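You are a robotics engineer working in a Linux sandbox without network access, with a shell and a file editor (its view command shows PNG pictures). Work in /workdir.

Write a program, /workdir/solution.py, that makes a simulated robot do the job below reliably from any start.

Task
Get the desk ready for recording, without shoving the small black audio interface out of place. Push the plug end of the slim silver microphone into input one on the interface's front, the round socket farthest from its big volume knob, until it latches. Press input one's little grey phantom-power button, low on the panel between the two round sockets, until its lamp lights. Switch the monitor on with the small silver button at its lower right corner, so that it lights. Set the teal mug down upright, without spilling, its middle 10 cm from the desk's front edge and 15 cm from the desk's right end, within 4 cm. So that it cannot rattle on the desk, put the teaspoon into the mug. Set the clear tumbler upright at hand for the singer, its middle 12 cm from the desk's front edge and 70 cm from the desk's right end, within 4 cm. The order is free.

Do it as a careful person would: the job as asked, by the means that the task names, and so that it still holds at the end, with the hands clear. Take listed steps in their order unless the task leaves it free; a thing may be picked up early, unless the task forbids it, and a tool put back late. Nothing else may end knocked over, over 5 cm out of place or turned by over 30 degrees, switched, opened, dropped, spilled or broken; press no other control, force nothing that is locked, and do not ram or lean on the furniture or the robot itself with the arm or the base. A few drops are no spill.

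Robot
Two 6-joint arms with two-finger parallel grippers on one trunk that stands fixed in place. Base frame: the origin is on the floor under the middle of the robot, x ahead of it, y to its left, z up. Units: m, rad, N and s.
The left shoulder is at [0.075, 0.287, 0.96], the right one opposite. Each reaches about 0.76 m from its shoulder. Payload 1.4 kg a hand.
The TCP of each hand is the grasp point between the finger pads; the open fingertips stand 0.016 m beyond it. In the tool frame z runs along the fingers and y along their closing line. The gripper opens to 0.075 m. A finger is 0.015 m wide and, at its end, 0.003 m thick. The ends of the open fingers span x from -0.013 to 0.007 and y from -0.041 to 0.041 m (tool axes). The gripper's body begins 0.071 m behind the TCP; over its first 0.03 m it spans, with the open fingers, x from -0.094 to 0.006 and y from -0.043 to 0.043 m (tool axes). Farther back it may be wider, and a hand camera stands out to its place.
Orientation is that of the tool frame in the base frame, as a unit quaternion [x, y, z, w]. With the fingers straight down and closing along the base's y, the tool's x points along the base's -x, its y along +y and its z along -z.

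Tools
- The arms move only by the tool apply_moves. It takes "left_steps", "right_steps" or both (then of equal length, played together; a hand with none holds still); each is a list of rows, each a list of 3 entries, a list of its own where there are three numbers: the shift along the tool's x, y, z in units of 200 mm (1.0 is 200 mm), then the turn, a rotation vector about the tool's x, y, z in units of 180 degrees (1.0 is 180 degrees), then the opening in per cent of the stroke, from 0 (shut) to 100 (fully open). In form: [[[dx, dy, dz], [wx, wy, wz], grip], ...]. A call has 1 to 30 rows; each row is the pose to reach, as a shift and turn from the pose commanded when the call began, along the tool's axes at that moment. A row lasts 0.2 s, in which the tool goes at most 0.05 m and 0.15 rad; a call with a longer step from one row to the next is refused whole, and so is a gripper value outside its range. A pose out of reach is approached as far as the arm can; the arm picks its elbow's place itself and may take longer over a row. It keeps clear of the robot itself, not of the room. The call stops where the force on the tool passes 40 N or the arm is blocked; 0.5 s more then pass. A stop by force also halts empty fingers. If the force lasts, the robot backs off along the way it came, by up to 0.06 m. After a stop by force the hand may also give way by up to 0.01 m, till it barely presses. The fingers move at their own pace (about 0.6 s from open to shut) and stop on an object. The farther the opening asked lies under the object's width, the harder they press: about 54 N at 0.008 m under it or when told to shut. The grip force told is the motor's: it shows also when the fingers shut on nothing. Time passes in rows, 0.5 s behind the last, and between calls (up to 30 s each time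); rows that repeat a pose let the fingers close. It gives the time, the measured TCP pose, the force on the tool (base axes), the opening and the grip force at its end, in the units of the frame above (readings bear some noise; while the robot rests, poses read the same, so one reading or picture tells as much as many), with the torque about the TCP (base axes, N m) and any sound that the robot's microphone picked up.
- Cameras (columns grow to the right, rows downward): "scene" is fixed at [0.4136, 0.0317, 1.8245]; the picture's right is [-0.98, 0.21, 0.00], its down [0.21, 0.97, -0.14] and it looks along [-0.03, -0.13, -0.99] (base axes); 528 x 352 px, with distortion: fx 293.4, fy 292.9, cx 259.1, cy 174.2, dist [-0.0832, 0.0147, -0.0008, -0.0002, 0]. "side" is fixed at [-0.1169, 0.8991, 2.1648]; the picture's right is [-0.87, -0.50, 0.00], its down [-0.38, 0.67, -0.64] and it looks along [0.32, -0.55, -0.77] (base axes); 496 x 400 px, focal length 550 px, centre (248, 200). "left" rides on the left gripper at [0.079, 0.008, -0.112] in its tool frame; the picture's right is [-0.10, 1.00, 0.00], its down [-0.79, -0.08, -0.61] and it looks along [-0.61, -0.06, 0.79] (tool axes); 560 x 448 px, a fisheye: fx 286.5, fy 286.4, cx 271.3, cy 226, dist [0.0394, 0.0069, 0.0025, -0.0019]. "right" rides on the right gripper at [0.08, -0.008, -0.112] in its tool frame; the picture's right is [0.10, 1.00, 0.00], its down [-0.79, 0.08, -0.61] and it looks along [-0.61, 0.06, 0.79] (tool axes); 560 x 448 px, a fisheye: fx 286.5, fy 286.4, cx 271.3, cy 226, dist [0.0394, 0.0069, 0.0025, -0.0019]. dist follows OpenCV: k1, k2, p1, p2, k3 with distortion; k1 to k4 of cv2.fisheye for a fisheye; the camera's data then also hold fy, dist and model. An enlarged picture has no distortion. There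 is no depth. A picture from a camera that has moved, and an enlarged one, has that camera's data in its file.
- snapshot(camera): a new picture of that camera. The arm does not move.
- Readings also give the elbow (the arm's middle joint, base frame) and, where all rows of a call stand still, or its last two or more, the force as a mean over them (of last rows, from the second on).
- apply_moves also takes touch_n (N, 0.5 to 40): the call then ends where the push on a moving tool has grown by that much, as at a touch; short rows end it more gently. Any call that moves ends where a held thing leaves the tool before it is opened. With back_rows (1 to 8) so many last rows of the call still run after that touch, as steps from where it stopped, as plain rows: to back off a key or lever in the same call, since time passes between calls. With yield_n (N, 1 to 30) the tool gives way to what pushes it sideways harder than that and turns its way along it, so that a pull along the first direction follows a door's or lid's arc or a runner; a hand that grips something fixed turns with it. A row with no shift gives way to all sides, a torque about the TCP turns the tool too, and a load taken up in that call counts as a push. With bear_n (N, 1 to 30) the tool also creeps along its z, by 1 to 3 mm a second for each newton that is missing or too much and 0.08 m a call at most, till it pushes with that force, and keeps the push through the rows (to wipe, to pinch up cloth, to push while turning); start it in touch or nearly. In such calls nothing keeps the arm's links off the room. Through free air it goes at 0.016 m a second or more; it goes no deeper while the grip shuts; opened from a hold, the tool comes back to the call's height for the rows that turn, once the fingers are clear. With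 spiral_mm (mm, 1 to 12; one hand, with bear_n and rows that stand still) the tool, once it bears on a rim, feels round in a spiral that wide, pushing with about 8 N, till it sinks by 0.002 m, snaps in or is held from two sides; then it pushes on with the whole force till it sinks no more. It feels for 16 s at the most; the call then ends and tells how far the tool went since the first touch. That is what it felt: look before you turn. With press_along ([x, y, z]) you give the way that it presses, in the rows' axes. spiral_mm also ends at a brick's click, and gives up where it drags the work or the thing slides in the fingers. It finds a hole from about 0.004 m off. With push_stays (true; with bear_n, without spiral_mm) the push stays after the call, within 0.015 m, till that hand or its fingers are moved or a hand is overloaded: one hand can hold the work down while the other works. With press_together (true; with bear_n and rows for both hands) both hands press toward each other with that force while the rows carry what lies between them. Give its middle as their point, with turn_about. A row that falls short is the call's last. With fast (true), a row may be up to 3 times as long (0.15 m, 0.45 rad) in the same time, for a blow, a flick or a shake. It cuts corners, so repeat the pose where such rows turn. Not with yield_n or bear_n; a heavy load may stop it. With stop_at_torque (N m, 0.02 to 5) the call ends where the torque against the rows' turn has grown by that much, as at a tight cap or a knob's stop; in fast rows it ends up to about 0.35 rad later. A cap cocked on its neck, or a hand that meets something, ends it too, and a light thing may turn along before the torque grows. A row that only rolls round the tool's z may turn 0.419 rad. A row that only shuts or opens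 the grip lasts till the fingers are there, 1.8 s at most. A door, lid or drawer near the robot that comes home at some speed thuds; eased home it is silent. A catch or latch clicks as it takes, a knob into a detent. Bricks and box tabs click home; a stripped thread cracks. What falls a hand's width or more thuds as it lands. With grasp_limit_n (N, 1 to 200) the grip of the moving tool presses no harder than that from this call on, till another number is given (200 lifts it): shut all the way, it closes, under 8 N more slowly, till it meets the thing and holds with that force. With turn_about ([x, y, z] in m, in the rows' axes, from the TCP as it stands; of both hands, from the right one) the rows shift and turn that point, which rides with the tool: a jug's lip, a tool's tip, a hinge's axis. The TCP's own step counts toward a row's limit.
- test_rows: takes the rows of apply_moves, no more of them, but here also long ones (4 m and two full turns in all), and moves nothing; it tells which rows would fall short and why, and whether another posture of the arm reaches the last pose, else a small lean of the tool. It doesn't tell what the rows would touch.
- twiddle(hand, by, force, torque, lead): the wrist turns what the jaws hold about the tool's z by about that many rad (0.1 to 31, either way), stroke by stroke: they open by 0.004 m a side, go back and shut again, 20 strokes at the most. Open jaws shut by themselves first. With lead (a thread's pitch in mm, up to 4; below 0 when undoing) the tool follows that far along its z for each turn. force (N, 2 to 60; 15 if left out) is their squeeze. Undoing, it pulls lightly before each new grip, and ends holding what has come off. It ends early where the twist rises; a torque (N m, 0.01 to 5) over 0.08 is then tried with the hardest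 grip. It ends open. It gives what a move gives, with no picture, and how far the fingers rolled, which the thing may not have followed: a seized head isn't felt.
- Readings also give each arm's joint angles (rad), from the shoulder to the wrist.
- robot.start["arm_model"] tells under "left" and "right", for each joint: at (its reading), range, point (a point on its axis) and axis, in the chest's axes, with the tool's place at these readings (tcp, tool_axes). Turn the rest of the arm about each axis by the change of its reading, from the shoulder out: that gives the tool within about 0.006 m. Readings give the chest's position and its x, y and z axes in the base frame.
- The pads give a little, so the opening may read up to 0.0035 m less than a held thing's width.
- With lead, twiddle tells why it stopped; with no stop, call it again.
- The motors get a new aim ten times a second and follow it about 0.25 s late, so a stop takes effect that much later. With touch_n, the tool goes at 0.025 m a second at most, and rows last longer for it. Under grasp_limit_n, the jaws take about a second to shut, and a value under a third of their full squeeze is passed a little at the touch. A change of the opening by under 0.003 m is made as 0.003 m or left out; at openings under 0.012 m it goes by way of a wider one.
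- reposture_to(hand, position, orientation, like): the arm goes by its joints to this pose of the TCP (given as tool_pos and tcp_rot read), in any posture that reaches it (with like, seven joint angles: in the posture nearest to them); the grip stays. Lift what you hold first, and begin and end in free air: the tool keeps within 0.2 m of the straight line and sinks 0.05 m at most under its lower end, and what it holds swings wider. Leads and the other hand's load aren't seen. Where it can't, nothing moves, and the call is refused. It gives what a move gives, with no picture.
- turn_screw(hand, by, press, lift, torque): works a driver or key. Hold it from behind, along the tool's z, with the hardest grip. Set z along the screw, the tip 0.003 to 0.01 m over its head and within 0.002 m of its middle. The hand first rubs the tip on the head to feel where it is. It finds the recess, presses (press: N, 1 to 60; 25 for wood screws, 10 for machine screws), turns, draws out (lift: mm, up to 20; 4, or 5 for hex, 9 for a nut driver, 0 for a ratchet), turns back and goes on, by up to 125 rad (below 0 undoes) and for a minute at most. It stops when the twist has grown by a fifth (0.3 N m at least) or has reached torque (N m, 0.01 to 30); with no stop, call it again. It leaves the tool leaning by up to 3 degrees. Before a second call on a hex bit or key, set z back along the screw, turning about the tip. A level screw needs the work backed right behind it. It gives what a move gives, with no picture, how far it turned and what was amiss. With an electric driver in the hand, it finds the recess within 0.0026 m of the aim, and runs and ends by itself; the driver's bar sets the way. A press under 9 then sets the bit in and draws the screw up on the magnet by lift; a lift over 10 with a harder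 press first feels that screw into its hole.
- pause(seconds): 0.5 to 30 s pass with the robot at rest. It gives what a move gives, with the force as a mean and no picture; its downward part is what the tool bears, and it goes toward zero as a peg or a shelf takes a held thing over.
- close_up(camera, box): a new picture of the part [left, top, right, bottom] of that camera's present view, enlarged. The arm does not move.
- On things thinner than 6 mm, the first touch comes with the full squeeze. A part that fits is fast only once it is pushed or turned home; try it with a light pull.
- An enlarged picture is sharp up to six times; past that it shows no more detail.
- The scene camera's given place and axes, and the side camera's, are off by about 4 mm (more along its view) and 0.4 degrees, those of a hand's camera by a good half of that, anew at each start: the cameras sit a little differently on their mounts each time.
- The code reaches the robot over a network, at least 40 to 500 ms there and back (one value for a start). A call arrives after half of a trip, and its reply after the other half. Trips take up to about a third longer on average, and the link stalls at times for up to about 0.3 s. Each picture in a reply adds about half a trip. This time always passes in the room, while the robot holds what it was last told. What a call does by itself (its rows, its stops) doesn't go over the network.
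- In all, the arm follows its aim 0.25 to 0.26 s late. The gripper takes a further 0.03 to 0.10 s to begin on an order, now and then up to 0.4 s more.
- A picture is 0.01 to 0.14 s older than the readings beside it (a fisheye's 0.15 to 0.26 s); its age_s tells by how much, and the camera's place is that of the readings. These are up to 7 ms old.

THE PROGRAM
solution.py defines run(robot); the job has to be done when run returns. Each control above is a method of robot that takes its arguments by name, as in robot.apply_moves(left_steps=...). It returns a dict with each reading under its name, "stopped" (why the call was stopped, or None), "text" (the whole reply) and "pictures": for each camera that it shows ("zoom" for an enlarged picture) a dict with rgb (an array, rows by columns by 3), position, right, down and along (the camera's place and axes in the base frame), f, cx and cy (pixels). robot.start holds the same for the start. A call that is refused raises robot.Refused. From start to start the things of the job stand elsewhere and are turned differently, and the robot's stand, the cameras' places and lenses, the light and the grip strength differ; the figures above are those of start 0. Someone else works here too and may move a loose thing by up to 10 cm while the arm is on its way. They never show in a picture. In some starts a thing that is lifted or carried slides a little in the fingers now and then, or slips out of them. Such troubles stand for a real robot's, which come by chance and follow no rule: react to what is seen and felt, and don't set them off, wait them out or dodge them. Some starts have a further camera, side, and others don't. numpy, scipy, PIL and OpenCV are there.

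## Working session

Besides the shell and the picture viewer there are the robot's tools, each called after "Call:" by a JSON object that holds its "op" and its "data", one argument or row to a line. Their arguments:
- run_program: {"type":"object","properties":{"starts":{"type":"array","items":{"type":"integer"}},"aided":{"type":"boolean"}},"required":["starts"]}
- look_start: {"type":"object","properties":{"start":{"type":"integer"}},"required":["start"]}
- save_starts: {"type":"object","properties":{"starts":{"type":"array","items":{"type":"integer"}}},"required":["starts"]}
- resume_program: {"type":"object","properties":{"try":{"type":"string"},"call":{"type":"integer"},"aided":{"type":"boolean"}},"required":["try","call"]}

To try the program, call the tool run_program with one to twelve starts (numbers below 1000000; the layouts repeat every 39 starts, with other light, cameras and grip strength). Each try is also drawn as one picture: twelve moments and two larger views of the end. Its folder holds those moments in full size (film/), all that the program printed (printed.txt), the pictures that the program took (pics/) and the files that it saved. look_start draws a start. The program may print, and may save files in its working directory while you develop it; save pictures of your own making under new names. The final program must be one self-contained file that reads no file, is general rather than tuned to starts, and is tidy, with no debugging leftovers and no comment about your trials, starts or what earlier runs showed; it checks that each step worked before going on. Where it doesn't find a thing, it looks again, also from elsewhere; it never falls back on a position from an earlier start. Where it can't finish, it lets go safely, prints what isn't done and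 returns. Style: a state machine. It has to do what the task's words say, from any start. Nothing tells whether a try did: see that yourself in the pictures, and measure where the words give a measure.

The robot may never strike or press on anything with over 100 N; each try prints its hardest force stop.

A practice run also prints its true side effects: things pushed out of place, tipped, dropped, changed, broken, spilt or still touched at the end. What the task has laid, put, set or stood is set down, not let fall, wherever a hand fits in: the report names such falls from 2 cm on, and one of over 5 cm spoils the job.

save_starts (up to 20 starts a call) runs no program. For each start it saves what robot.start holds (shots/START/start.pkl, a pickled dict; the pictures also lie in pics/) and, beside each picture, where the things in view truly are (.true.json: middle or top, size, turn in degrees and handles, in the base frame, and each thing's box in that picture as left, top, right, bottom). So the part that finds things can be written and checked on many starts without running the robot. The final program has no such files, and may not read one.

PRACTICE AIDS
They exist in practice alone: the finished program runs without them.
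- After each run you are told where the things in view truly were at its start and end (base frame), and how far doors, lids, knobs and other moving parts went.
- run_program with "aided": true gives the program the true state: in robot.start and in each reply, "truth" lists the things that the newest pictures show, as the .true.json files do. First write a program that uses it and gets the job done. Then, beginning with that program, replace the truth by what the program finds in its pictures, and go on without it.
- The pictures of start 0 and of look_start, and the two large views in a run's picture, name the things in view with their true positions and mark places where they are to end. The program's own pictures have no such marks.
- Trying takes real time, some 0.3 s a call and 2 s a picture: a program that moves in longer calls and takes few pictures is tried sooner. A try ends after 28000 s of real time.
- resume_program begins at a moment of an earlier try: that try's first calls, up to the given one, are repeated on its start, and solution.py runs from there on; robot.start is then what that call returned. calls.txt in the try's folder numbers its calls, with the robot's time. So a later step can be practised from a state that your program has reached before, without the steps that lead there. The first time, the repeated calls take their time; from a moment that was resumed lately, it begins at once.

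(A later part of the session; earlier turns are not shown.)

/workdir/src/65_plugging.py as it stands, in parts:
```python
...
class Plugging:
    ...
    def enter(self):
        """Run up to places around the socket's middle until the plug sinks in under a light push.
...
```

```bash
cd /workdir; for d in runs/070_start*; do echo == $d; grep -E " (aim|plug|SEQ|SETBACK|!)" $d/notes.txt | awk '/SEQ/{printf "\nSEQ: "; a=0; next} /aim/{a=1; next} /SETBACK|!/{printf "{%s %s %s %s %s %s} ",$3,$4,$5,$6,$7,$8; next} /plug/&&a{match($0,/\[[^]]*\]/); printf "%s ", substr($0,RSTART,RLENGTH); a=0}'; echo; done
```

```text
== runs/070_start333

SEQ: [-1.6 -3.6 -3. ] [-1.6 -0.9 -3.2] [ 0.4 1. -2.7] [-1.2 -1.8 -2.9] [-1.2 -0.8 -3.1] [ 1.6 0.8 -2.6] [-0.8 -0.9 -3. ] [-0.3 0.3 -5.2] 
SEQ: [-0.5 -1.5 -2.9] [-1. -1.1 -3.1] [ 0.5 1.7 -2.6] [-0.6 -1.1 -3. ] [-0.9 -0.3 -3.1] [-0.6 -0.5 -2.9] [-0.3 0.4 -7.1] 
SEQ: [-0.8 -3.1 -2.9] [-0.1 -1.1 -2.8] [-1.2 -0.6 -2.8] [-0.9 -1.6 -2.8] [-1.1 -0.2 -2.6] [-0.3 0.2 -6.3] 
SEQ: [-0.7 -1.1 -3. ] [ 1.1 0.5 -2.7] [-0.3 0.4 -6. ] 
== runs/070_start337

SEQ: [ 3.4 -1.7 -2.7] [ 0.7 1.6 -2.4] [-0.9 -1.4 -2.5] [-1.4 -0.5 -2.5] [-0.4 0.3 -5.7] 
SEQ: [-1.4 -1.6 -2.3] [-1.2 -0.6 -2.6] [-0.7 0.4 -5.9] 
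SEQ: [-1.5 -1.9 -2.4] [-0.8 0.1 -2.5] [ 1.2 -0.2 -3. ] [-0.6 0.4 -3.9] [-0.6 0.4 -7.8] 
SEQ: [-0.7 0.4 -6.5] 
== runs/070_start344
{SETBACK the hands cannot get at} {SETBACK the hands cannot get at} {SETBACK the hands cannot get at} {SETBACK the hands cannot get at} {SETBACK the hands cannot get at} {SETBACK the hands cannot get at} {SETBACK the hands cannot get at} {SETBACK the hands cannot get at} 
== runs/070_start347

SEQ: [ 1.4 -2.2 -3. ] [ 0.3 -1.2 -2.5] [ 0.8 -0.3 -2.5] [-0.5 0.3 -6. ] 
SEQ: [ 0.9 -1. -3. ] [-1. -0.8 -2.3] [-0.4 0.2 -7. ] 
SEQ: [-2.1 -1.6 -2.4] [-2.1 -1.5 -2.3] [-0.5 0.2 -7. ] 
SEQ: [-0.5 0.3 -5.4] 
== runs/070_start348

SEQ: [-0.4 0.2 -6.5] 
SEQ: [-1.3 0. -2.5] [-0.6 -0.1 -2.5] [-0.3 -0. -5.4] 
SEQ: [-1.2 0.6 -2.4] [-0.5 0.7 -2.5] [-0.9 -0.4 -2.4] [-0.4 0.1 -5.6] 
SEQ: [ 0.1 0.5 -2.3] [ 1.7 -0.1 -2.2] [-1.6 -1. -2.3] [-0.3 0.1 -8.4] 
== runs/070_start350

SEQ: [-1.  0.8 -2.6] [-0.6 0.2 -7.1] 
SEQ: [ -0.6  0.2 -10.3] 
SEQ: [-0.2 -2.3 -2.4] [-0.4 -1.6 -2.7] [-0.5 0.1 -8.6] 
SEQ: [-0.6 0.3 -4.6] 
```

```bash
cd /workdir; cat > /tmp/t75.py <<'E'
import glob,re,numpy as np
for f in sorted(glob.glob('/workdir/runs/070*/notes.txt')):
    A=[];last=None;first=False
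    for l in open(f):
        m=re.match(r'#\d+ t(\d+) +(\w+|!) ?(.*)',l)
        if not m: continue
        k,rest=m[2],m[3]
        V=[np.array(x.split(),float) for x in re.findall(r'\[([-\d. e]+)\]',rest)]
        if k=='SEQ': first=True
        if k=='aim': last=V
        elif k=='plug' and last is not None:
            A.append(np.r_[first,last[1],V[0]]); last=None; first=False
    if A:
        print(f); print(np.array(A).round(1)[:16])
E
python3 /tmp/t75.py | head -60
```

```text
/workdir/runs/070_start333/notes.txt
[[ 1.  -1.  -1.8 -1.9 -1.6 -3.6 -3. ]
 [ 0.  -0.2 -2.4  0.5 -1.6 -0.9 -3.2]
 [ 0.   1.4  0.6 -1.6  0.4  1.  -2.7]
 [ 0.   0.  -2.9 -0.4 -1.2 -1.8 -2.9]
 [ 0.   0.1 -1.8 -0.8 -1.2 -0.8 -3.1]
 [ 0.   3.1  0.2 -1.2  1.6  0.8 -2.6]
 [ 0.   0.5 -2.2 -0.1 -0.8 -0.9 -3. ]
 [ 0.   1.5 -1.1 -0.6 -0.3  0.3 -5.2]
 [ 1.   0.1 -1.5 -3.  -0.5 -1.5 -2.9]
 [ 0.   0.4 -1.6 -1.3 -1.  -1.1 -3.1]
 [ 0.   1.6  1.2 -1.4  0.5  1.7 -2.6]
 [ 0.   0.4 -1.3 -0.8 -0.6 -1.1 -3. ]
 [ 0.   0.1 -1.  -1.5 -0.9 -0.3 -3.1]
 [ 0.   0.7 -0.5 -1.4 -0.6 -0.5 -2.9]
 [ 0.   1.  -1.  -0.8 -0.3  0.4 -7.1]
 [ 1.  -0.6 -1.  -2.7 -0.8 -3.1 -2.9]]
/workdir/runs/070_start337/notes.txt
[[ 1.   2.5 -0.6 -2.6  3.4 -1.7 -2.7]
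 [ 0.   1.6  0.7 -1.4  0.7  1.6 -2.4]
 [ 0.  -0.4 -2.  -0.8 -0.9 -1.4 -2.5]
 [ 0.   0.  -1.4 -0.2 -1.4 -0.5 -2.5]
 [ 0.   0.2 -1.2 -0.  -0.4  0.3 -5.7]
 [ 1.  -0.1 -0.4 -3.3 -1.4 -1.6 -2.3]
 [ 0.  -0.2 -1.5 -0.3 -1.2 -0.6 -2.6]
 [ 0.   0.4 -0.6 -1.  -0.7  0.4 -5.9]
 [ 1.   0.  -1.2 -2.8 -1.5 -1.9 -2.4]
 [ 0.  -0.1 -0.  -0.9 -0.8  0.1 -2.5]
 [ 0.   1.9 -0.8 -1.3  1.2 -0.2 -3. ]
 [ 0.   0.8 -0.2 -2.  -0.6  0.4 -3.9]
 [ 0.  -0.1 -1.2 -1.9 -0.6  0.4 -7.8]
 [ 1.   0.6 -0.4 -3.8 -0.7  0.4 -6.5]]
/workdir/runs/070_start347/notes.txt
[[ 1.   0.2 -1.1 -2.7  1.4 -2.2 -3. ]
 [ 0.   0.8 -2.  -1.5  0.3 -1.2 -2.5]
 [ 0.   1.3 -0.3 -1.2  0.8 -0.3 -2.5]
 [ 0.   1.7 -0.4 -0.7 -0.5  0.3 -6. ]
 [ 1.   1.3  0.1 -2.8  0.9 -1.  -3. ]
 [ 0.  -0.5 -1.7 -1.6 -1.  -0.8 -2.3]
 [ 0.   0.7 -1.2 -0.7 -0.4  0.2 -7. ]
 [ 1.  -0.6 -2.2 -2.1 -2.1 -1.6 -2.4]
 [ 0.  -2.2 -2.   0.1 -2.1 -1.5 -2.3]
 [ 0.  -0.1 -1.2 -0.6 -0.5  0.2 -7. ]
 [ 1.   0.4 -0.1 -2.8 -0.5  0.3 -5.4]]
/workdir/runs/070_start348/notes.txt
[[ 1.   0.9  0.1 -2.9 -0.4  0.2 -6.5]
 [ 1.  -0.6 -0.9 -2.4 -1.3  0.  -2.5]
 [ 0.   0.7 -0.7 -1.  -0.6 -0.1 -2.5]
 [ 0.   0.5 -0.6 -1.4 -0.3 -0.  -5.4]
 [ 1.  -0.3 -0.6 -2.5 -1.2  0.6 -2.4]
 [ 0.   0.3  0.3 -0.7 -0.5  0.7 -2.5]
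 [ 0.   0.2 -1.3 -1.  -0.9 -0.4 -2.4]
 [ 0.   0.9 -0.7 -0.5 -0.4  0.1 -5.6]
 [ 1.   0.1  0.1 -2.7  0.1  0.5 -2.3]
 [ 0.   2.5 -0.8 -0.8  1.7 -0.1 -2.2]
 [ 0.  -1.  -1.9 -1.  -1.6 -1.  -2.3]
 [ 0.   1.1 -1.3 -1.1 -0.3  0.1 -8.4]]
/workdir/runs/070_start350/notes.txt
[[  1.    0.5  -0.5  -2.3  -1.    0.8  -2.6]
 [  0.    0.8  -1.1  -1.2  -0.6   0.2  -7.1]
```

```bash
cd /workdir
cat dev/head.txt tools/final.py; cat src/10_geometry.py; sed -n '80,$p' src/40_desk.py
```

```text
"""Gets the desk ready for recording.

A state machine (Job) looks at the desk, chooses a part of the job that is not done, plans it from what it
has seen, does it by sight and touch, and looks again. A step that does not work out raises Setback; the
machine then puts down whatever is held and looks anew.
"""
"""Builds the final solution.py from src/, without the debugging notes."""
import glob,re,ast,py_compile
text=''.join(open(f).read() for f in sorted(glob.glob('/workdir/src/*.py')))
text=''.join(l for l in text.splitlines(True) if not re.match(r'\s*note\(',l))
head=open('/workdir/dev/head.txt').read()
open('/workdir/solution.py','w').write(head+text)
ast.parse(text); assert 'note(' not in text and 'tr(' not in re.sub(r'\w+tr\(','',text)
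print(len(text.splitlines()),'lines; longest',max(map(len,text.splitlines())))
import re
from collections import Counter
from contextlib import contextmanager, suppress
from itertools import islice, product

import cv2
import numpy as np
from scipy.optimize import least_squares
from scipy.spatial.transform import Rotation

# ---------------------------------------------------------------- geometry

EX, EY, EZ = np.eye(3)
DEGREE = np.pi / 180
DESK_HEIGHT = 0.728


def unit(v):
    v = np.asarray(v, float)
    return v / np.maximum(np.linalg.norm(v, axis=-1, keepdims=True), 1e-12)


def turn(vector):
    """Rotation matrix of a rotation vector."""
    return cv2.Rodrigues(np.asarray(vector, float))[0]


def turn_of(matrix):
    """Rotation vector of a rotation matrix."""
    return Rotation.from_matrix(matrix).as_rotvec()


def squared_up(matrix):
    u, _, vt = np.linalg.svd(matrix)
    return u @ vt


def heading(angle):
    return np.array([np.cos(angle), np.sin(angle), 0.0])


def bearing(v):
    return float(np.arctan2(v[1], v[0]))


def wrap(angle):
    return (angle + np.pi) % (2 * np.pi) - np.pi


def flat_distance(a, b):
    return float(np.hypot(a[0] - b[0], a[1] - b[1]))


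def tool_turn(yaw, pitch, roll=0.0):
    """Fingers down, leant forward by pitch, swung by yaw and rolled about their length."""
    return turn(EZ * yaw) @ turn(-EY * pitch) @ np.diag([-1.0, 1.0, -1.0]) @ turn(EZ * roll)


class Pose:
    """A rigid transform: place p and axes R (as columns)."""

    def __init__(self, p, R):
        self.p, self.R = np.array(p, float), np.array(R, float)

    def __call__(self, points):
        return np.asarray(points, float) @ self.R.T + self.p

    def __matmul__(self, other):
        return Pose(self(other.p), self.R @ other.R)

    def inverse(self):
        return Pose(-self.p @ self.R, self.R.T)

    def shifted(self, shift):
        return Pose(self.p + shift, self.R)

    def nudged(self, change):
        """Shifted by change[:3] and turned about its own origin by change[3:], in outer axes."""
        return Pose(self.p + change[:3], turn(change[3:]) @ self.R)

    def toward(self, other, share):
        swing = turn_of(other.R @ self.R.T)
        return self.nudged(np.r_[other.p - self.p, swing] * share)

    def gap(self, other):
        """Distance and angle to another pose."""
        return np.linalg.norm(other.p - self.p), np.linalg.norm(turn_of(other.R @ self.R.T))


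def rolled(angle):
    """A turn about the x axis, as a pose."""
    return Pose(np.zeros(3), turn(EX * angle))


def roll_of(pose):
    return float(np.arctan2(pose.R[2, 1], pose.R[2, 2]))


class Picture:
    """A picture with its camera; place, if given, replaces the camera's stated place."""

    def __init__(self, data, place=None):
        axes = squared_up(np.array([data["right"], data["down"], data["along"]], float).T)
        self.pose = Pose(data["position"] if place is None else place, axes)
        self.rgb = np.ascontiguousarray(data["rgb"])
        self.size = np.array(self.rgb.shape[1::-1])
        self.focal = np.array([data["f"], data.get("fy", data["f"])], float)
        self.centre = np.array([data["cx"], data["cy"]], float) - 0.5
        self.model, self.dist = data.get("model"), data.get("dist")

    def _distort(self, q):
        if self.model == "fisheye":
            r = np.hypot(q[..., 0], q[..., 1]) + 1e-12
            t = np.arctan2(r, q[..., 2])
            bend = np.polyval(np.r_[self.dist[::-1], 1.0], np.minimum(t * t, 2.0))
            return q[..., :2] * (t * bend / r)[..., None]
        xy = q[..., :2] / np.maximum(q[..., 2:], 1e-3)
        if self.model is None:
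            return xy
        k1, k2, p1, p2, k3 = self.dist
        x, y = xy[..., 0], xy[..., 1]
        r2 = np.minimum(x * x + y * y, 2.0)
        gain = 1 + r2 * (k1 + r2 * (k2 + r2 * k3))
        return np.stack([x * gain + 2 * p1 * x * y + p2 * (r2 + 2 * x * x),
                         y * gain + 2 * p2 * x * y + p1 * (r2 + 2 * y * y)], -1)

    def pixel(self, points):
        q = (np.asarray(points, float) - self.pose.p) @ self.pose.R
        return self._distort(q) * self.focal + self.centre

    def ray(self, pixels):
        want = (np.asarray(pixels, float) - self.centre) / self.focal
        guess = want.copy()
        for _ in range(12):
            r = np.linalg.norm(guess, axis=-1, keepdims=True)
            if self.model == "fisheye":
                q = np.concatenate([guess * np.sinc(r / np.pi), np.cos(r)], -1)
            else:
                q = np.concatenate([guess, np.ones_like(r)], -1)
            guess = guess + want - self._distort(q)
        return unit(q) @ self.pose.R.T

    def on_plane(self, pixels, point, normal=EZ):
        rays = self.ray(pixels)
        return self.pose.p + rays * (np.dot(point - self.pose.p, normal) / (rays @ normal))[..., None]

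    def holds(self, pixels, margin=1.0):
        return np.all((pixels >= margin) & (pixels <= self.size - 1 - margin), axis=-1)

    def sample(self, pixels, image=None):
        """The picture's values, or another layer's, at a 2-D array of pixels."""
        pixels = np.asarray(pixels, np.float32)
        return cv2.remap(self.rgb if image is None else image, pixels[..., 0], pixels[..., 1],
                         cv2.INTER_LINEAR, borderMode=cv2.BORDER_REPLICATE)
```

```bash
cd /workdir; cat src/50_carrying.py src/55_spoon.py
```

```text
# ---------------------------------------------------------------- carrying

PINCH_OPENING = 0.026


def look_in_hand(rig, arm, thing, grip):
    """Where a held thing sits in the tool's axes; grip is where it sat before."""
    if not arm.holds:
        raise Setback(f"{thing.name} is not in the hand")
    if thing is SPOON and arm.width < 0.003:
        return grip                               # it has rolled on edge, and shows no outline
    guess = arm.pose @ grip
    picture = rig.close_up(arm.side, guess(thing.posts[:, :3]), 0.012 + thing.posts[:, 3].max())
    pose, share = thing.held(picture, guess)
    note("held", thing, share, guess.inverse()(pose.p) * 1e3, np.degrees(turn_of(guess.R.T @ pose.R)).round(0), arm.width)
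    if share < thing.least_held_share:
        raise Setback(f"{thing.name} has slipped in the hand")
    return arm.pose.inverse() @ pose


def low_way(desk, arm, thing, grip, start, end, without=()):
    """The lowest straight way for the hand that takes a held thing from one pose to another, or None."""
    count = int(max(start.gap(end)[0] / 0.02, start.gap(end)[1] / 0.1)) + 2
    for height in (0.015, 0.035, 0.06, 0.09, 0.12):
        poses = [start.toward(end, share).shifted(height * EZ) for share in np.linspace(0, 1, count)]
        hands = [pose @ grip.inverse() for pose in poses]
        if all(desk.room(thing, pose, without) > 0.008 and desk.hand_room(hand, 0.02, (thing, *without)) > 0.008
               for pose, hand in zip(poses, hands)) and arm.reaches(*hands):
            return hands
    return None


def lay_down(arm, pose, opening):
    """Lower the hand onto a pose until it feels the desk, let the thing come to rest between the fingers, and rise."""
    arm.step_to(pose.shifted(0.012 * EZ))
    arm.touch_down(0.036)
    arm.relax()
    arm.grip(max(arm.width + 0.005, 0.012))
    arm.grip(opening)
    arm.glide(arm.aim.shifted(0.04 * EZ), speed=0.05)


def let_go(arm):
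    """Lower whatever the hand still holds till it rests on something, and open."""
    with suppress(Setback):
        arm.glide(arm.aim.shifted(-0.012 * EZ), speed=0.03, rest=1)
        arm.touch_down(0.25, 0.005)
        arm.relax()
    arm.grip(arm.width + 0.02)
    arm.glide(arm.aim.shifted(0.04 * EZ), speed=0.05)


# ---------------------------------------------------------------- the mug and the tumbler, pinched by their walls

def off_handle(vessel, tool):
    """Whether a grip, given in the vessel's axes, keeps clear of its handle."""
    return vessel is not MUG or abs(bearing(tool(TIP))) > 50 * DEGREE


def rim_grips(desk, arm, vessel):
    """Tool poses in the vessel's axes that pinch its wall, the handiest first."""
    pose = desk.place(vessel)
    natural, options = arm.outward(pose.p) - bearing(pose.R[:, 0]), []
    for swing in np.arange(-75, 76, 15):
        for pitch in (22, 10, 34, 0, 45):
            for side in (-1, 1):
                R = tool_turn(natural + swing * DEGREE, pitch * DEGREE)
                tool = Pose(side * vessel.wall * R[:, 1] - vessel.pinch * EZ - R @ TIP, R)
                room = desk.hand_room(pose @ tool, PINCH_OPENING, (vessel,))
                if room > 0.005 and all(off_handle(vessel, Pose(0 * EZ, turn(EZ * a)) @ tool) for a in (-0.3, 0.3)):
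                    options.append((abs(swing) + 1.5 * abs(pitch - 22) + 3000 * max(0.025 - room, 0), tool))
    return [tool for _, tool in sorted(options, key=lambda option: option[0])]


def plan_move(rig, desk, vessel, spot):
    """An arm and a grip that take a vessel's middle to a spot, and the pose that it ends in; or None."""
    start = desk.place(vessel)
    riders = (SPOON,) if vessel is MUG and desk.spoon_in_mug() else ()
    for arm in sorted(rig.arms.values(), key=lambda arm: flat_distance(arm.chain.base, spot)):
        for tool in rim_grips(desk, arm, vessel):
            if not arm.reaches(*((start @ tool).shifted(rise * EZ) for rise in (0, 0.04, 0.09))):
                continue
            for spin in (0.0, -0.4, 0.4, -0.8, 0.8):
                R = turn(EZ * spin) @ start.R
                end = Pose(spot - R @ vessel.middle, R)
                if (desk.room(vessel, end, riders) > 0.005 and arm.reaches(end @ tool, (end @ tool).shifted(0.05 * EZ))
                        and desk.hand_room(end @ tool, PINCH_OPENING, (vessel, *riders)) > 0.008):
                    way = low_way(desk, arm, vessel, tool.inverse(), start, end, riders)
                    if way:
                        return arm, tool, end, way
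    return None


def pinch_vessel(rig, desk, arm, vessel, tool):
    """Close the fingers on its wall. Gives how far from its known place the hand has found it."""
    known = desk.places[vessel]
    arm.opening = STROKE
    arm.travel((known @ tool).shifted(0.09 * EZ))
    seen = look_from_hand(rig, desk, arm, vessel)
    if not off_handle(vessel, seen.inverse() @ Pose(seen.p, known.R) @ tool):
        raise Setback(f"{vessel.name} has been turned")
    arm.opening = PINCH_OPENING
    arm.step_to(Pose(seen.p, known.R) @ tool.shifted(0.045 * EZ), speed=0.08)
    seen = Pose(look_at(rig, arm.side, vessel, seen, 0.012).p, known.R)
    arm.step_to(seen @ tool.shifted((vessel.pinch + 0.008) * EZ))
    arm.step_to(seen @ tool, speed=0.03)
    note("pinch", (seen @ tool).inverse()(arm.pose.p) * 1e3, (seen.p - known.p) * 1e3)
    if arm.pose.p[2] > (seen @ tool).p[2] + 0.008:
        raise Setback(f"the fingers do not get astride the wall of {vessel.name}")
    arm.poise()
    arm.grip(0.0, grasp_limit_n=45)
    return seen.p - known.p


def stand_vessel(arm, vessel, grip, start):
    """Set it down under the hand, as upright and as low as it stood at the start, and let go."""
    here = arm.pose @ grip
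    down = Pose([*here.p[:2], start.p[2]], turn(EZ * (bearing(here.R[:, 0]) - bearing(start.R[:, 0]))) @ start.R)
    hand = down @ grip.inverse()
    arm.follow([hand.shifted(0.004 * EZ)], speed=0.025)
    arm.lean(np.zeros(3), down.p, hand.shifted(-0.003 * EZ), speed=0.02)
    note("down", (arm.pose.p - hand.p) * 1e3)
    arm.grip(PINCH_OPENING)
    arm.glide(arm.aim.shifted((vessel.pinch + 0.025) * EZ), speed=0.05)


def move_vessel(rig, desk, vessel, plan):
    arm, tool, end, way = plan
    known = desk.places[vessel]
    offset = pinch_vessel(rig, desk, arm, vessel, tool)
    grip = tool.inverse()
    start = arm.pose @ grip
    try:
        grip = look_in_hand(rig, arm, vessel, grip)
        start = arm.pose @ grip
        # Most of the offset is the error of the camera and the arm, which holds at the other end too.
        shifts = np.linspace(offset, 0.75 * desk.offset + offset[2] * EZ, len(way))
        way = [hand.shifted(shift) for hand, shift in zip(way, shifts)]
        arm.lean(vessel.weight * EZ, start.p - 0.05 * EZ, speed=0.03)
        for _ in range(2):
            arm.step_to(way[0], speed=0.03)
        arm.follow(way, speed=0.07, spin=0.25, rest=1)
        desk.places[vessel] = end
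        if vessel is MUG and desk.spoon_in_mug():
            desk.places[SPOON] = end @ known.inverse() @ desk.places[SPOON]
        grip = look_in_hand(rig, arm, vessel, grip)
    finally:
        arm.pressing = arm.holds
        if arm.holds:
            stand_vessel(arm, vessel, grip, start)


def plan_making_room(rig, desk, possible):
    """A vessel, and a plan to move it, after which possible(desk) would be true; or None."""
    steps = sorted(product((0.0, 0.05, 0.1), (0.0, -0.05, 0.05, -0.1, 0.1)), key=lambda step: np.hypot(*step))
    for (ahead, aside), vessel in product(steps, GOALS):
        if vessel in desk.places:
            spot = desk.goal(vessel) + desk.corner.R @ [ahead, aside, 0]
            plan = desk.margin(spot) > 0.06 and plan_move(rig, desk, vessel, spot)
            if plan and possible(desk.imagined(vessel, plan[2])):
                return vessel, plan
    return None


# ---------------------------------------------------------------- the teaspoon, pinched across its handle

SPOON_SLOPE = 66 * DEGREE


def handle_grip(along, yaw, pitch, lean):
    """The tool's pose in the spoon's axes, with the fingers' ends on the desk astride the handle."""
    R = turn(EX * lean * DEGREE) @ tool_turn(yaw, pitch * DEGREE)
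    tool = Pose(SPOON.spine(along) - R @ TIP, R)
    return tool.shifted(R[:, 2] * -(tool(hand_shape(PINCH_OPENING))[:, 2].min() + SPOON.level) / R[2, 2])


def can_pinch(desk, arm, spoon, tool):
    pose = spoon @ tool
    ends = pose([[x, y, TIP[2]] for x in (-0.005, 0.005) for y in (-0.016, 0.016)])
    return (desk.margin(ends) > 0.012 and desk.hand_room(pose, PINCH_OPENING, (SPOON,)) > 0.012
            and arm.reaches(pose, pose.shifted(0.035 * EZ), pose.shifted(0.07 * EZ)))


def dipping_grip(desk, arm, spoon):
    """A grip near the handle's end, with the bowl on the camera's side, so that it can be hung into the mug."""
    for pitch, along in product((-15, -8, 0, 6), (-0.038, -0.031)):
        tool = handle_grip(along, np.pi, pitch, 0)
        if can_pinch(desk, arm, spoon, tool):
            return tool
    return None


def dipped(mug, away, rise=0.0):
    """The spoon's pose with its bowl on the mug's bottom, or so far over it, and its handle sloping up and away.

    Its way down is slanted, so that the bowl passes the rim in the middle.
    """
    R = turn(EZ * (away + np.pi)) @ turn(EY * SPOON_SLOPE)
    tip = mug.p + (0.16 * rise - 0.015) * heading(away) + (rise - MUG.depth) * EZ
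    return Pose(tip - R @ SPOON.spine(0.07), R)


def plan_dipping(rig, desk):
    """An arm, its grip, the way the handle is to point and a pose from which the mug can be seen; or None."""
    arm, mug = rig.right, desk.place(MUG)
    tool = dipping_grip(desk, arm, desk.place(SPOON))
    for swing in np.radians([0, 15, -15, 30, -30, 45, -45, 60, -60]) if tool else ():
        away = arm.outward(mug.p) + swing
        hand = dipped(mug, away) @ tool
        column = [(dipped(mug, away, rise) @ tool).shifted(-spare * heading(away))
                  for rise in (0, 0.05, 0.11) for spare in (0, 0.008)]
        if arm.reaches(*column) and desk.hand_room(hand, PINCH_OPENING, (MUG, SPOON)) > 0.01:
            for side in (0.06, -0.06):
                lookout = Pose(mug.p + 0.09 * EZ + side * hand.R[:, 1], tool_turn(away, 12 * DEGREE))
                if arm.reaches(lookout):
                    return arm, tool, away, lookout
    return None


def plan_turning(rig, desk):
    """An arm, a grip at the spoon's middle and a pose from which the spoon can be dipped; or None."""
    spoon = desk.place(SPOON)
    tilts = sorted(product((0, -12, 12, 24, 36), (0, -9, 9, -18, 18)), key=lambda tilt: abs(tilt[0]) + 2.5 * abs(tilt[1]))
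    tools = [handle_grip(along, yaw, *tilt) for tilt, along, yaw in product(tilts, (-0.012, 0.004, -0.028), (0.0, np.pi))]
    grips = [(arm, tool) for arm in (rig.right, rig.left) for tool in tools if can_pinch(desk, arm, spoon, tool)]

    def awkwardness(spot):
        return (flat_distance(spot.p, spoon.p) + 0.03 * spoon.gap(spot)[1]
                + 0.1 * max(abs(wrap(bearing(-spot.R[:, 0]) - rig.right.outward(spot.p))) - 1.0, 0))

    def suitable(spot):
        """Still good for dipping when the spoon ends a little off it."""
        return (desk.margin(spot(SPOON.posts[:, :3])) > 0.025 and desk.room(SPOON, spot) > 0.035
                and all(dipping_grip(desk, rig.right, spot.nudged(np.r_[-0.008, 0, 0, 0, 0, a])) for a in (-0.15, 0.15)))

    spots = [desk.corner @ Pose([x, y, SPOON.level], turn(EZ * yaw)) for x in (0.06, 0.09, 0.12, 0.15)
             for y in np.arange(0.10, 0.56, 0.05) for yaw in np.radians(np.arange(0, 360, 20))]
    spots = list(islice(filter(suitable, sorted(spots, key=awkwardness)), 30 if grips else 0))
    for (arm, tool), spot in product(grips, spots):
        if can_pinch(desk, arm, spot, tool):
            return arm, tool, spot
    return None


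def pick_spoon(rig, desk, arm, tool):
    """Pinch the spoon and lift it a little. Gives the hand's pose at the pinch."""
    known = desk.places[SPOON]
    arm.opening = STROKE
    arm.travel((known @ tool).shifted(0.07 * EZ))
    seen = look_from_hand(rig, desk, arm, SPOON)
    arm.step_to((upright(seen, SPOON) @ tool).shifted((seen.p[2] - known.p[2] + 0.035) * EZ), speed=0.08)
    seen = look_at(rig, arm.side, SPOON, seen, 0.012)
    level, pinched = upright(seen, SPOON), SPOON.spine(tool(TIP)[0])
    hand = level.shifted(seen(pinched) - level(pinched)) @ tool
    arm.opening = PINCH_OPENING
    arm.step_to(hand.shifted(0.016 * EZ))
    arm.step_to(hand.shifted(0.008 * EZ))
    arm.touch_down(0.024)
    note("touch", (arm.pose.p - hand.p) @ level.R * 1e3, (seen.p - known.p) * 1e3)
    arm.lean(-0.5 * EZ, arm.pose(TIP))
    arm.grip(0.0, grasp_limit_n=45)
    hand, arm.pressing = arm.pose, False
    arm.glide(arm.aim.shifted(0.022 * EZ), speed=0.04, rest=1)
    return hand


def turn_spoon(rig, desk, plan):
    arm, tool, spot = plan
    hand = pick_spoon(rig, desk, arm, tool)
    try:
        grip = look_in_hand(rig, arm, SPOON, tool.inverse())
        way = low_way(desk, arm, SPOON, tool.inverse(), desk.places[SPOON], spot)
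        if way:
            arm.follow(way, speed=0.1, rest=1)
        else:
            arm.travel((spot @ tool).shifted(0.03 * EZ), grip(SPOON.posts[:, :3]), speed=0.12)
        hand, desk.places[SPOON] = spot @ tool, spot
    finally:
        if arm.holds:
            lay_down(arm, hand, 0.018)


def dip_spoon(rig, desk, plan):
    arm, tool, away, lookout = plan
    pinch, grip = pick_spoon(rig, desk, arm, tool), tool.inverse()
    try:
        grip = look_in_hand(rig, arm, SPOON, grip)
        arm.travel(lookout, grip(SPOON.posts[:, :3]), speed=0.15)
        mug = look_twice(arm, lambda: look_at(rig, arm.side, MUG, desk.places[MUG]))
        arm.travel(dipped(mug, away, 0.11) @ grip.inverse(), grip(SPOON.posts[:, :3]), speed=0.12)
        grip = look_in_hand(rig, arm, SPOON, grip)
        for rise, speed in ((0.095, 0.05), (0.06, 0.05), (0.02, 0.05), (0.0, 0.02)):
            arm.step_to(dipped(mug, away, rise) @ grip.inverse(), speed)
        note("dip", (arm.pose.p - (dipped(mug, away) @ grip.inverse()).p) * 1e3, (mug.p - desk.places[MUG].p) * 1e3, tr("spoon"))
        if not MUG.wall_is_bare(rig.snapshot(arm.side), mug):
            raise Setback("the teaspoon has missed the mug")
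    except Setback:
        if arm.holds:
            arm.travel(pinch.shifted(0.04 * EZ), grip(SPOON.posts[:, :3]), speed=0.12)
            lay_down(arm, pinch, 0.018)
        raise
    arm.grip(0.022)
    arm.glide(arm.aim.shifted(0.04 * EZ - 0.02 * arm.aim.R[:, 2]), speed=0.05)


def look_into_mug(rig, desk):
    """Whether the spoon stands in the mug; its place is noted or forgotten."""
    arm, mug = rig.right, desk.place(MUG)
    desk.places.pop(SPOON, None)
    for swing in (0.0, 0.8, -0.8, 1.4, -1.4):
        with suppress(Setback):
            look_down_on(arm, mug.p + 0.10 * EZ, swing)
            picture = rig.close_up(arm.side, mug.p, 0.085)
            away = MUG.spoon_lean(picture, MUG.find(picture, mug, 0.035, 1))
            note("in mug", away, tr("spoon"))
            if away is not None:
                desk.places[SPOON] = dipped(mug, away)
                return True
    return False
```

```bash
cd /workdir; cat src/60_buttons.py
```

```text
# ---------------------------------------------------------------- buttons

PHANTOM_OPENING = 0.055
BUTTON_GIVE = 0.0004                              # m for each newton


class Fingering:
    """How a hand meets a face's button.

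    tip is the point that touches, in tool axes; standoff the least gap at which the hand is clear of the
    face's other controls and can still see it; force the first push (N); skid how far the finger is aimed
    to the right for each newton, against its drift.
    """

    def __init__(self, face, R, tip, standoff, force, skid=0.0):
        self.face, self.R, self.tip = face, R, np.asarray(tip, float)
        self.standoff, self.force, self.skid = standoff, force, skid

    def at(self, pose, gap):
        """The tool's pose with that point so far before the button of a face at a pose."""
        return Pose(pose(self.face.button + gap * EZ) - self.R @ self.tip, self.R)


def look_at_face(rig, arm, face, pose, reach=25, spread=0.15, play=0.05):
    picture = rig.close_up(arm.side, pose(np.array(face.middle) / 1000), face.extent + reach / 2000)
    return face.find(picture, pose, reach, spread, play), picture


def stroke(arm, fingering, pose, forces, gap=0.0):
    """Push with these forces, a row each, and hold the last; a gap left before the button closes on the way."""
    button, inward, aims = pose(fingering.face.button), -pose.R[:, 2], []
    for force in forces:
        q = arm.solve(fingering.at(pose, gap * (1 - force / forces[-1]) - BUTTON_GIVE * force))
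        aim = arm.within_range(q + arm.free_lead + arm.chain.give(q, force * inward, button))
        aims.append(aim.shifted(force * fingering.skid * pose.R[:, 0]))
    arm.pressing = True
    arm.play(aims + aims[-1:] * 2)
    note("press", force, (pose.inverse()(arm.pose(fingering.tip)) - fingering.face.button) * 1e3, tr("box"))


def press(rig, arm, fingering, pose):
    """Line the finger up before a button by sight, press it till it clicks and draw straight back.

    A button that is struck may bounce and switch twice, so the push grows slowly and in small stages.
    """
    face, tip, standoff = fingering.face, fingering.tip, fingering.standoff
    arm.step_to(fingering.at(pose, standoff + 0.012))
    pose = look_at_face(rig, arm, face, pose, 12, 0.07)[0]
    inward = -pose.R[:, 2]
    arm.line_up(fingering.at(pose, standoff), inward, tip, 0.002)
    pose = look_at_face(rig, arm, face, pose, 10, 0.07)[0]
    note("gap", (pose.inverse()(arm.pose(tip)) - face.button) * 1e3)
    if np.linalg.norm(arm.miss(fingering.at(pose, standoff), tip, inward)) > 0.001:
        arm.line_up(fingering.at(pose, standoff), inward, tip, 0.001)
    try:
        arm.lean(np.zeros(3), arm.pose(tip), fingering.at(pose, 0.001), speed=0.02)
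        if "click" not in rig.heard:
            stroke(arm, fingering, pose, np.linspace(0, fingering.force, 9)[1:], 0.001)
        for force in fingering.force + np.arange(0.5, 2.6, 0.5):
            if "click" not in rig.heard:
                stroke(arm, fingering, pose, (force - 0.25, force))
    finally:
        arm.draw_back(fingering.at(pose, standoff + 0.015), brisk=True)
        note("out", (pose.inverse()(arm.pose(tip)) - face.button) * 1e3)


def plan_phantom(desk, arm):
    """A fingering, a pose to look from, and one to come from that keeps clear of the hand on the lid; or None.

    The open hand lies on its side and presses with its lower finger, which passes under the gain knob.
    Where the robot's body is in the way, it points more steeply until it is near the panel.
    """
    panel, tip = desk.panel(), [0.0015, PHANTOM_OPENING / 2 - 0.0003, TIP[2]]
    for strictly, dip, pitch, swing in product((True, False), (0, 8, 14), (70, 65), (-14, -20, -26, -8)):
        yaw = bearing(-panel.R[:, 2]) + swing * DEGREE
        turns = (tool_turn(yaw, (pitch - less) * DEGREE, -90 * DEGREE) for less in (0, dip))
        fingering, coming = (Fingering(PANEL, R, tip, 0.013, force=1.4, skid=0.0005) for R in turns)
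        near = [fingering.at(panel, 0.0), fingering.at(panel, 0.035)]
        far = [coming.at(panel, 0.045).shifted(0.01 * EZ), coming.at(panel, 0.04).shifted(0.03 * EZ - 0.06 * panel.R[:, 0])]
        if arm.reaches(*near, strictly=strictly) and arm.reaches(*far, strictly=True) and all(
                desk.clearance(pose(hand_shape(PHANTOM_OPENING)), (INTERFACE,)) > 0.008 for pose in near + far):
            note("phantom", dip, pitch, swing)
            return fingering, *far
    return None


def press_phantom(rig, desk, plan):
    arm, (fingering, lookout, gate) = rig.left, plan
    arm.opening = PHANTOM_OPENING
    arm.travel(gate)
    try:
        arm.follow([lookout], speed=0.08, rest=2)
        panel, _ = look_twice(arm, lambda: look_at_face(rig, arm, PANEL, desk.panel(), 35, 0.2, 0.15), lookout.toward(gate, 0.5))
        press(rig, arm, fingering, panel)
        note("pic", rig.close_up(arm.side, panel([0.04, 0, 0]), 0.07), tr("box"))
    finally:
        arm.glide(gate, speed=0.08)


def find_bezel(rig, desk, arm):
    """Look along the back of the desk for the monitor's lower right corner."""
    for along, height in ((0.6, 0.15), (0.6, 0.25), (0.8, 0.15), (0.4, 0.15)):
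        wall = desk.corner @ Pose([0.45, along, height], turn(EZ * BEZEL.curl) @ np.c_[-EY, EZ, -EX])
        lookout = desk.corner @ Pose([0.24, along, height + 0.08], tool_turn(0, 55 * DEGREE))
        if arm.reaches(lookout):
            arm.travel(lookout)
            with suppress(Setback):
                picture = rig.close_up(arm.side, wall([[-0.15, -0.08, 0], [0.15, 0.08, 0]]))
                return BEZEL.find(picture, wall, 130, 0.3, 0.08)
    raise OutOfSight(BEZEL)


def monitor_fingering(desk, arm, bezel):
    """The shut fingers point at the button nearly level, so that the camera under them can see it."""
    turns = (tool_turn(bearing(-bezel.R[:, 2]), pitch * DEGREE) for pitch in (84, 90))
    tilted, level = (Fingering(BEZEL, R, TIP, 0.028, force=2.4) for R in turns)
    fingering = tilted if arm.reaches(tilted.at(bezel, -0.02)) else level
    if min(desk.hand_room(fingering.at(bezel, gap), 0.0) for gap in (0.0, 0.065)) < 0.008:
        raise Setback(f"something is in the way of {BEZEL.name}")
    return fingering


def switch_monitor_on(rig, desk):
    """Press the monitor's button unless its lamp is lit. Gives whether the lamp is lit then."""
    arm = rig.left
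    arm.opening = 0.0
    bezel = find_bezel(rig, desk, arm)
    note("bezel", (bezel.p - desk.corner.p) * 1e3)
    fingering = monitor_fingering(desk, arm, bezel)
    arm.follow([fingering.at(bezel, 0.065)], speed=0.12, rest=2)
    try:
        bezel, picture = look_twice(arm, lambda: look_at_face(rig, arm, BEZEL, bezel, 35, 0.2))
        note("bezel", (bezel.p - desk.corner.p) * 1e3)
        for _ in range(3):
            if BEZEL.lit(picture, bezel):
                break
            rig.heard = ""
            with arm.stretched():
                press(rig, arm, fingering, bezel)
            arm.step_to(fingering.at(bezel, 0.065))
            bezel, picture = look_at_face(rig, arm, BEZEL, bezel)
    finally:
        arm.glide(arm.aim.shifted(0.07 * bezel.R[:, 2] + 0.03 * EZ))
    return BEZEL.lit(picture, bezel)
```

```bash
cd /workdir; python3 tools/final.py; awk 'length>120{print FILENAME":"FNR": "length}' src/*.py | while IFS=: read f n l; do t=$(sed -n ${n}p $f); case "$t" in *note\(*) ;; *) echo "$f:$n:$t";; esac; done; python3 - <<'E'
import ast,re,collections
src=open('/workdir/solution.py').read(); t=ast.parse(src)
loads=collections.Counter()
for n in ast.walk(t):
    if isinstance(n,ast.Name) and isinstance(n.ctx,ast.Load): loads[n.id]+=1
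    if isinstance(n,ast.Attribute) and isinstance(n.ctx,ast.Load): loads[n.attr]+=1
defs=set()
for n in ast.walk(t):
    if isinstance(n,(ast.FunctionDef,ast.ClassDef)): defs.add(n.name)
    if isinstance(n,ast.Name) and isinstance(n.ctx,ast.Store): defs.add(n.id)
    if isinstance(n,ast.Attribute) and isinstance(n.ctx,ast.Store): defs.add(n.attr)
    if isinstance(n,ast.alias): defs.add(n.asname or n.name)
print('never loaded',sorted(d for d in defs if not loads[d] and not d.startswith('__')))
for f in ast.walk(t):
    if isinstance(f,ast.FunctionDef):
        L={n.id for n in ast.walk(f) if isinstance(n,ast.Name) and isinstance(n.ctx,ast.Load)}
        S={n.id for n in ast.walk(f) if isinstance(n,ast.Name) and isinstance(n.ctx,ast.Store)}|{a.arg for a in f.args.args}
        u=S-L-{'_','self'}
        if u: print(f.name,u)
E
```

```text
2337 lines; longest 129
src/45_survey.py:22:        nearby = (here.shifted(rise * EZ + aside * here.R[:, 1]) for rise in (0.025, 0.01) for aside in (0.02, -0.02, 0))
src/55_spoon.py:61:    tilts = sorted(product((0, -12, 12, 24, 36), (0, -9, 9, -18, 18)), key=lambda tilt: abs(tilt[0]) + 2.5 * abs(tilt[1]))
src/55_spoon.py:62:    tools = [handle_grip(along, yaw, *tilt) for tilt, along, yaw in product(tilts, (-0.012, 0.004, -0.028), (0.0, np.pi))]
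src/55_spoon.py:72:                and all(dipping_grip(desk, rig.right, spot.nudged(np.r_[-0.008, 0, 0, 0, 0, a])) for a in (-0.15, 0.15)))
src/60_buttons.py:81:        far = [coming.at(panel, 0.045).shifted(0.01 * EZ), coming.at(panel, 0.04).shifted(0.03 * EZ - 0.06 * panel.R[:, 0])]
src/60_buttons.py:95:        panel, _ = look_twice(arm, lambda: look_at_face(rig, arm, PANEL, desk.panel(), 35, 0.2, 0.15), lookout.toward(gate, 0.5))
src/65_plugging.py:63:            and all(desk.room(MIC, pose) > 0.006 and desk.hand_room(pose @ PLUG_GRIP, 0.02, (MIC,)) > 0.006 for pose in way))
src/65_plugging.py:183:        The aim is only shifted by the misses that are seen, since under a push the joints' play falsifies the hand's pose.
src/80_job.py:91:        if desk.spoon_in_mug() and (MUG in self.missing or flat_distance(desk.place(SPOON).p, desk.place(MUG).p) > 0.04):
never loaded ['_', 'rim']
finished {'picture'}
kernel {'yaw'}
edges {'eye'}
edges {'eye'}
```

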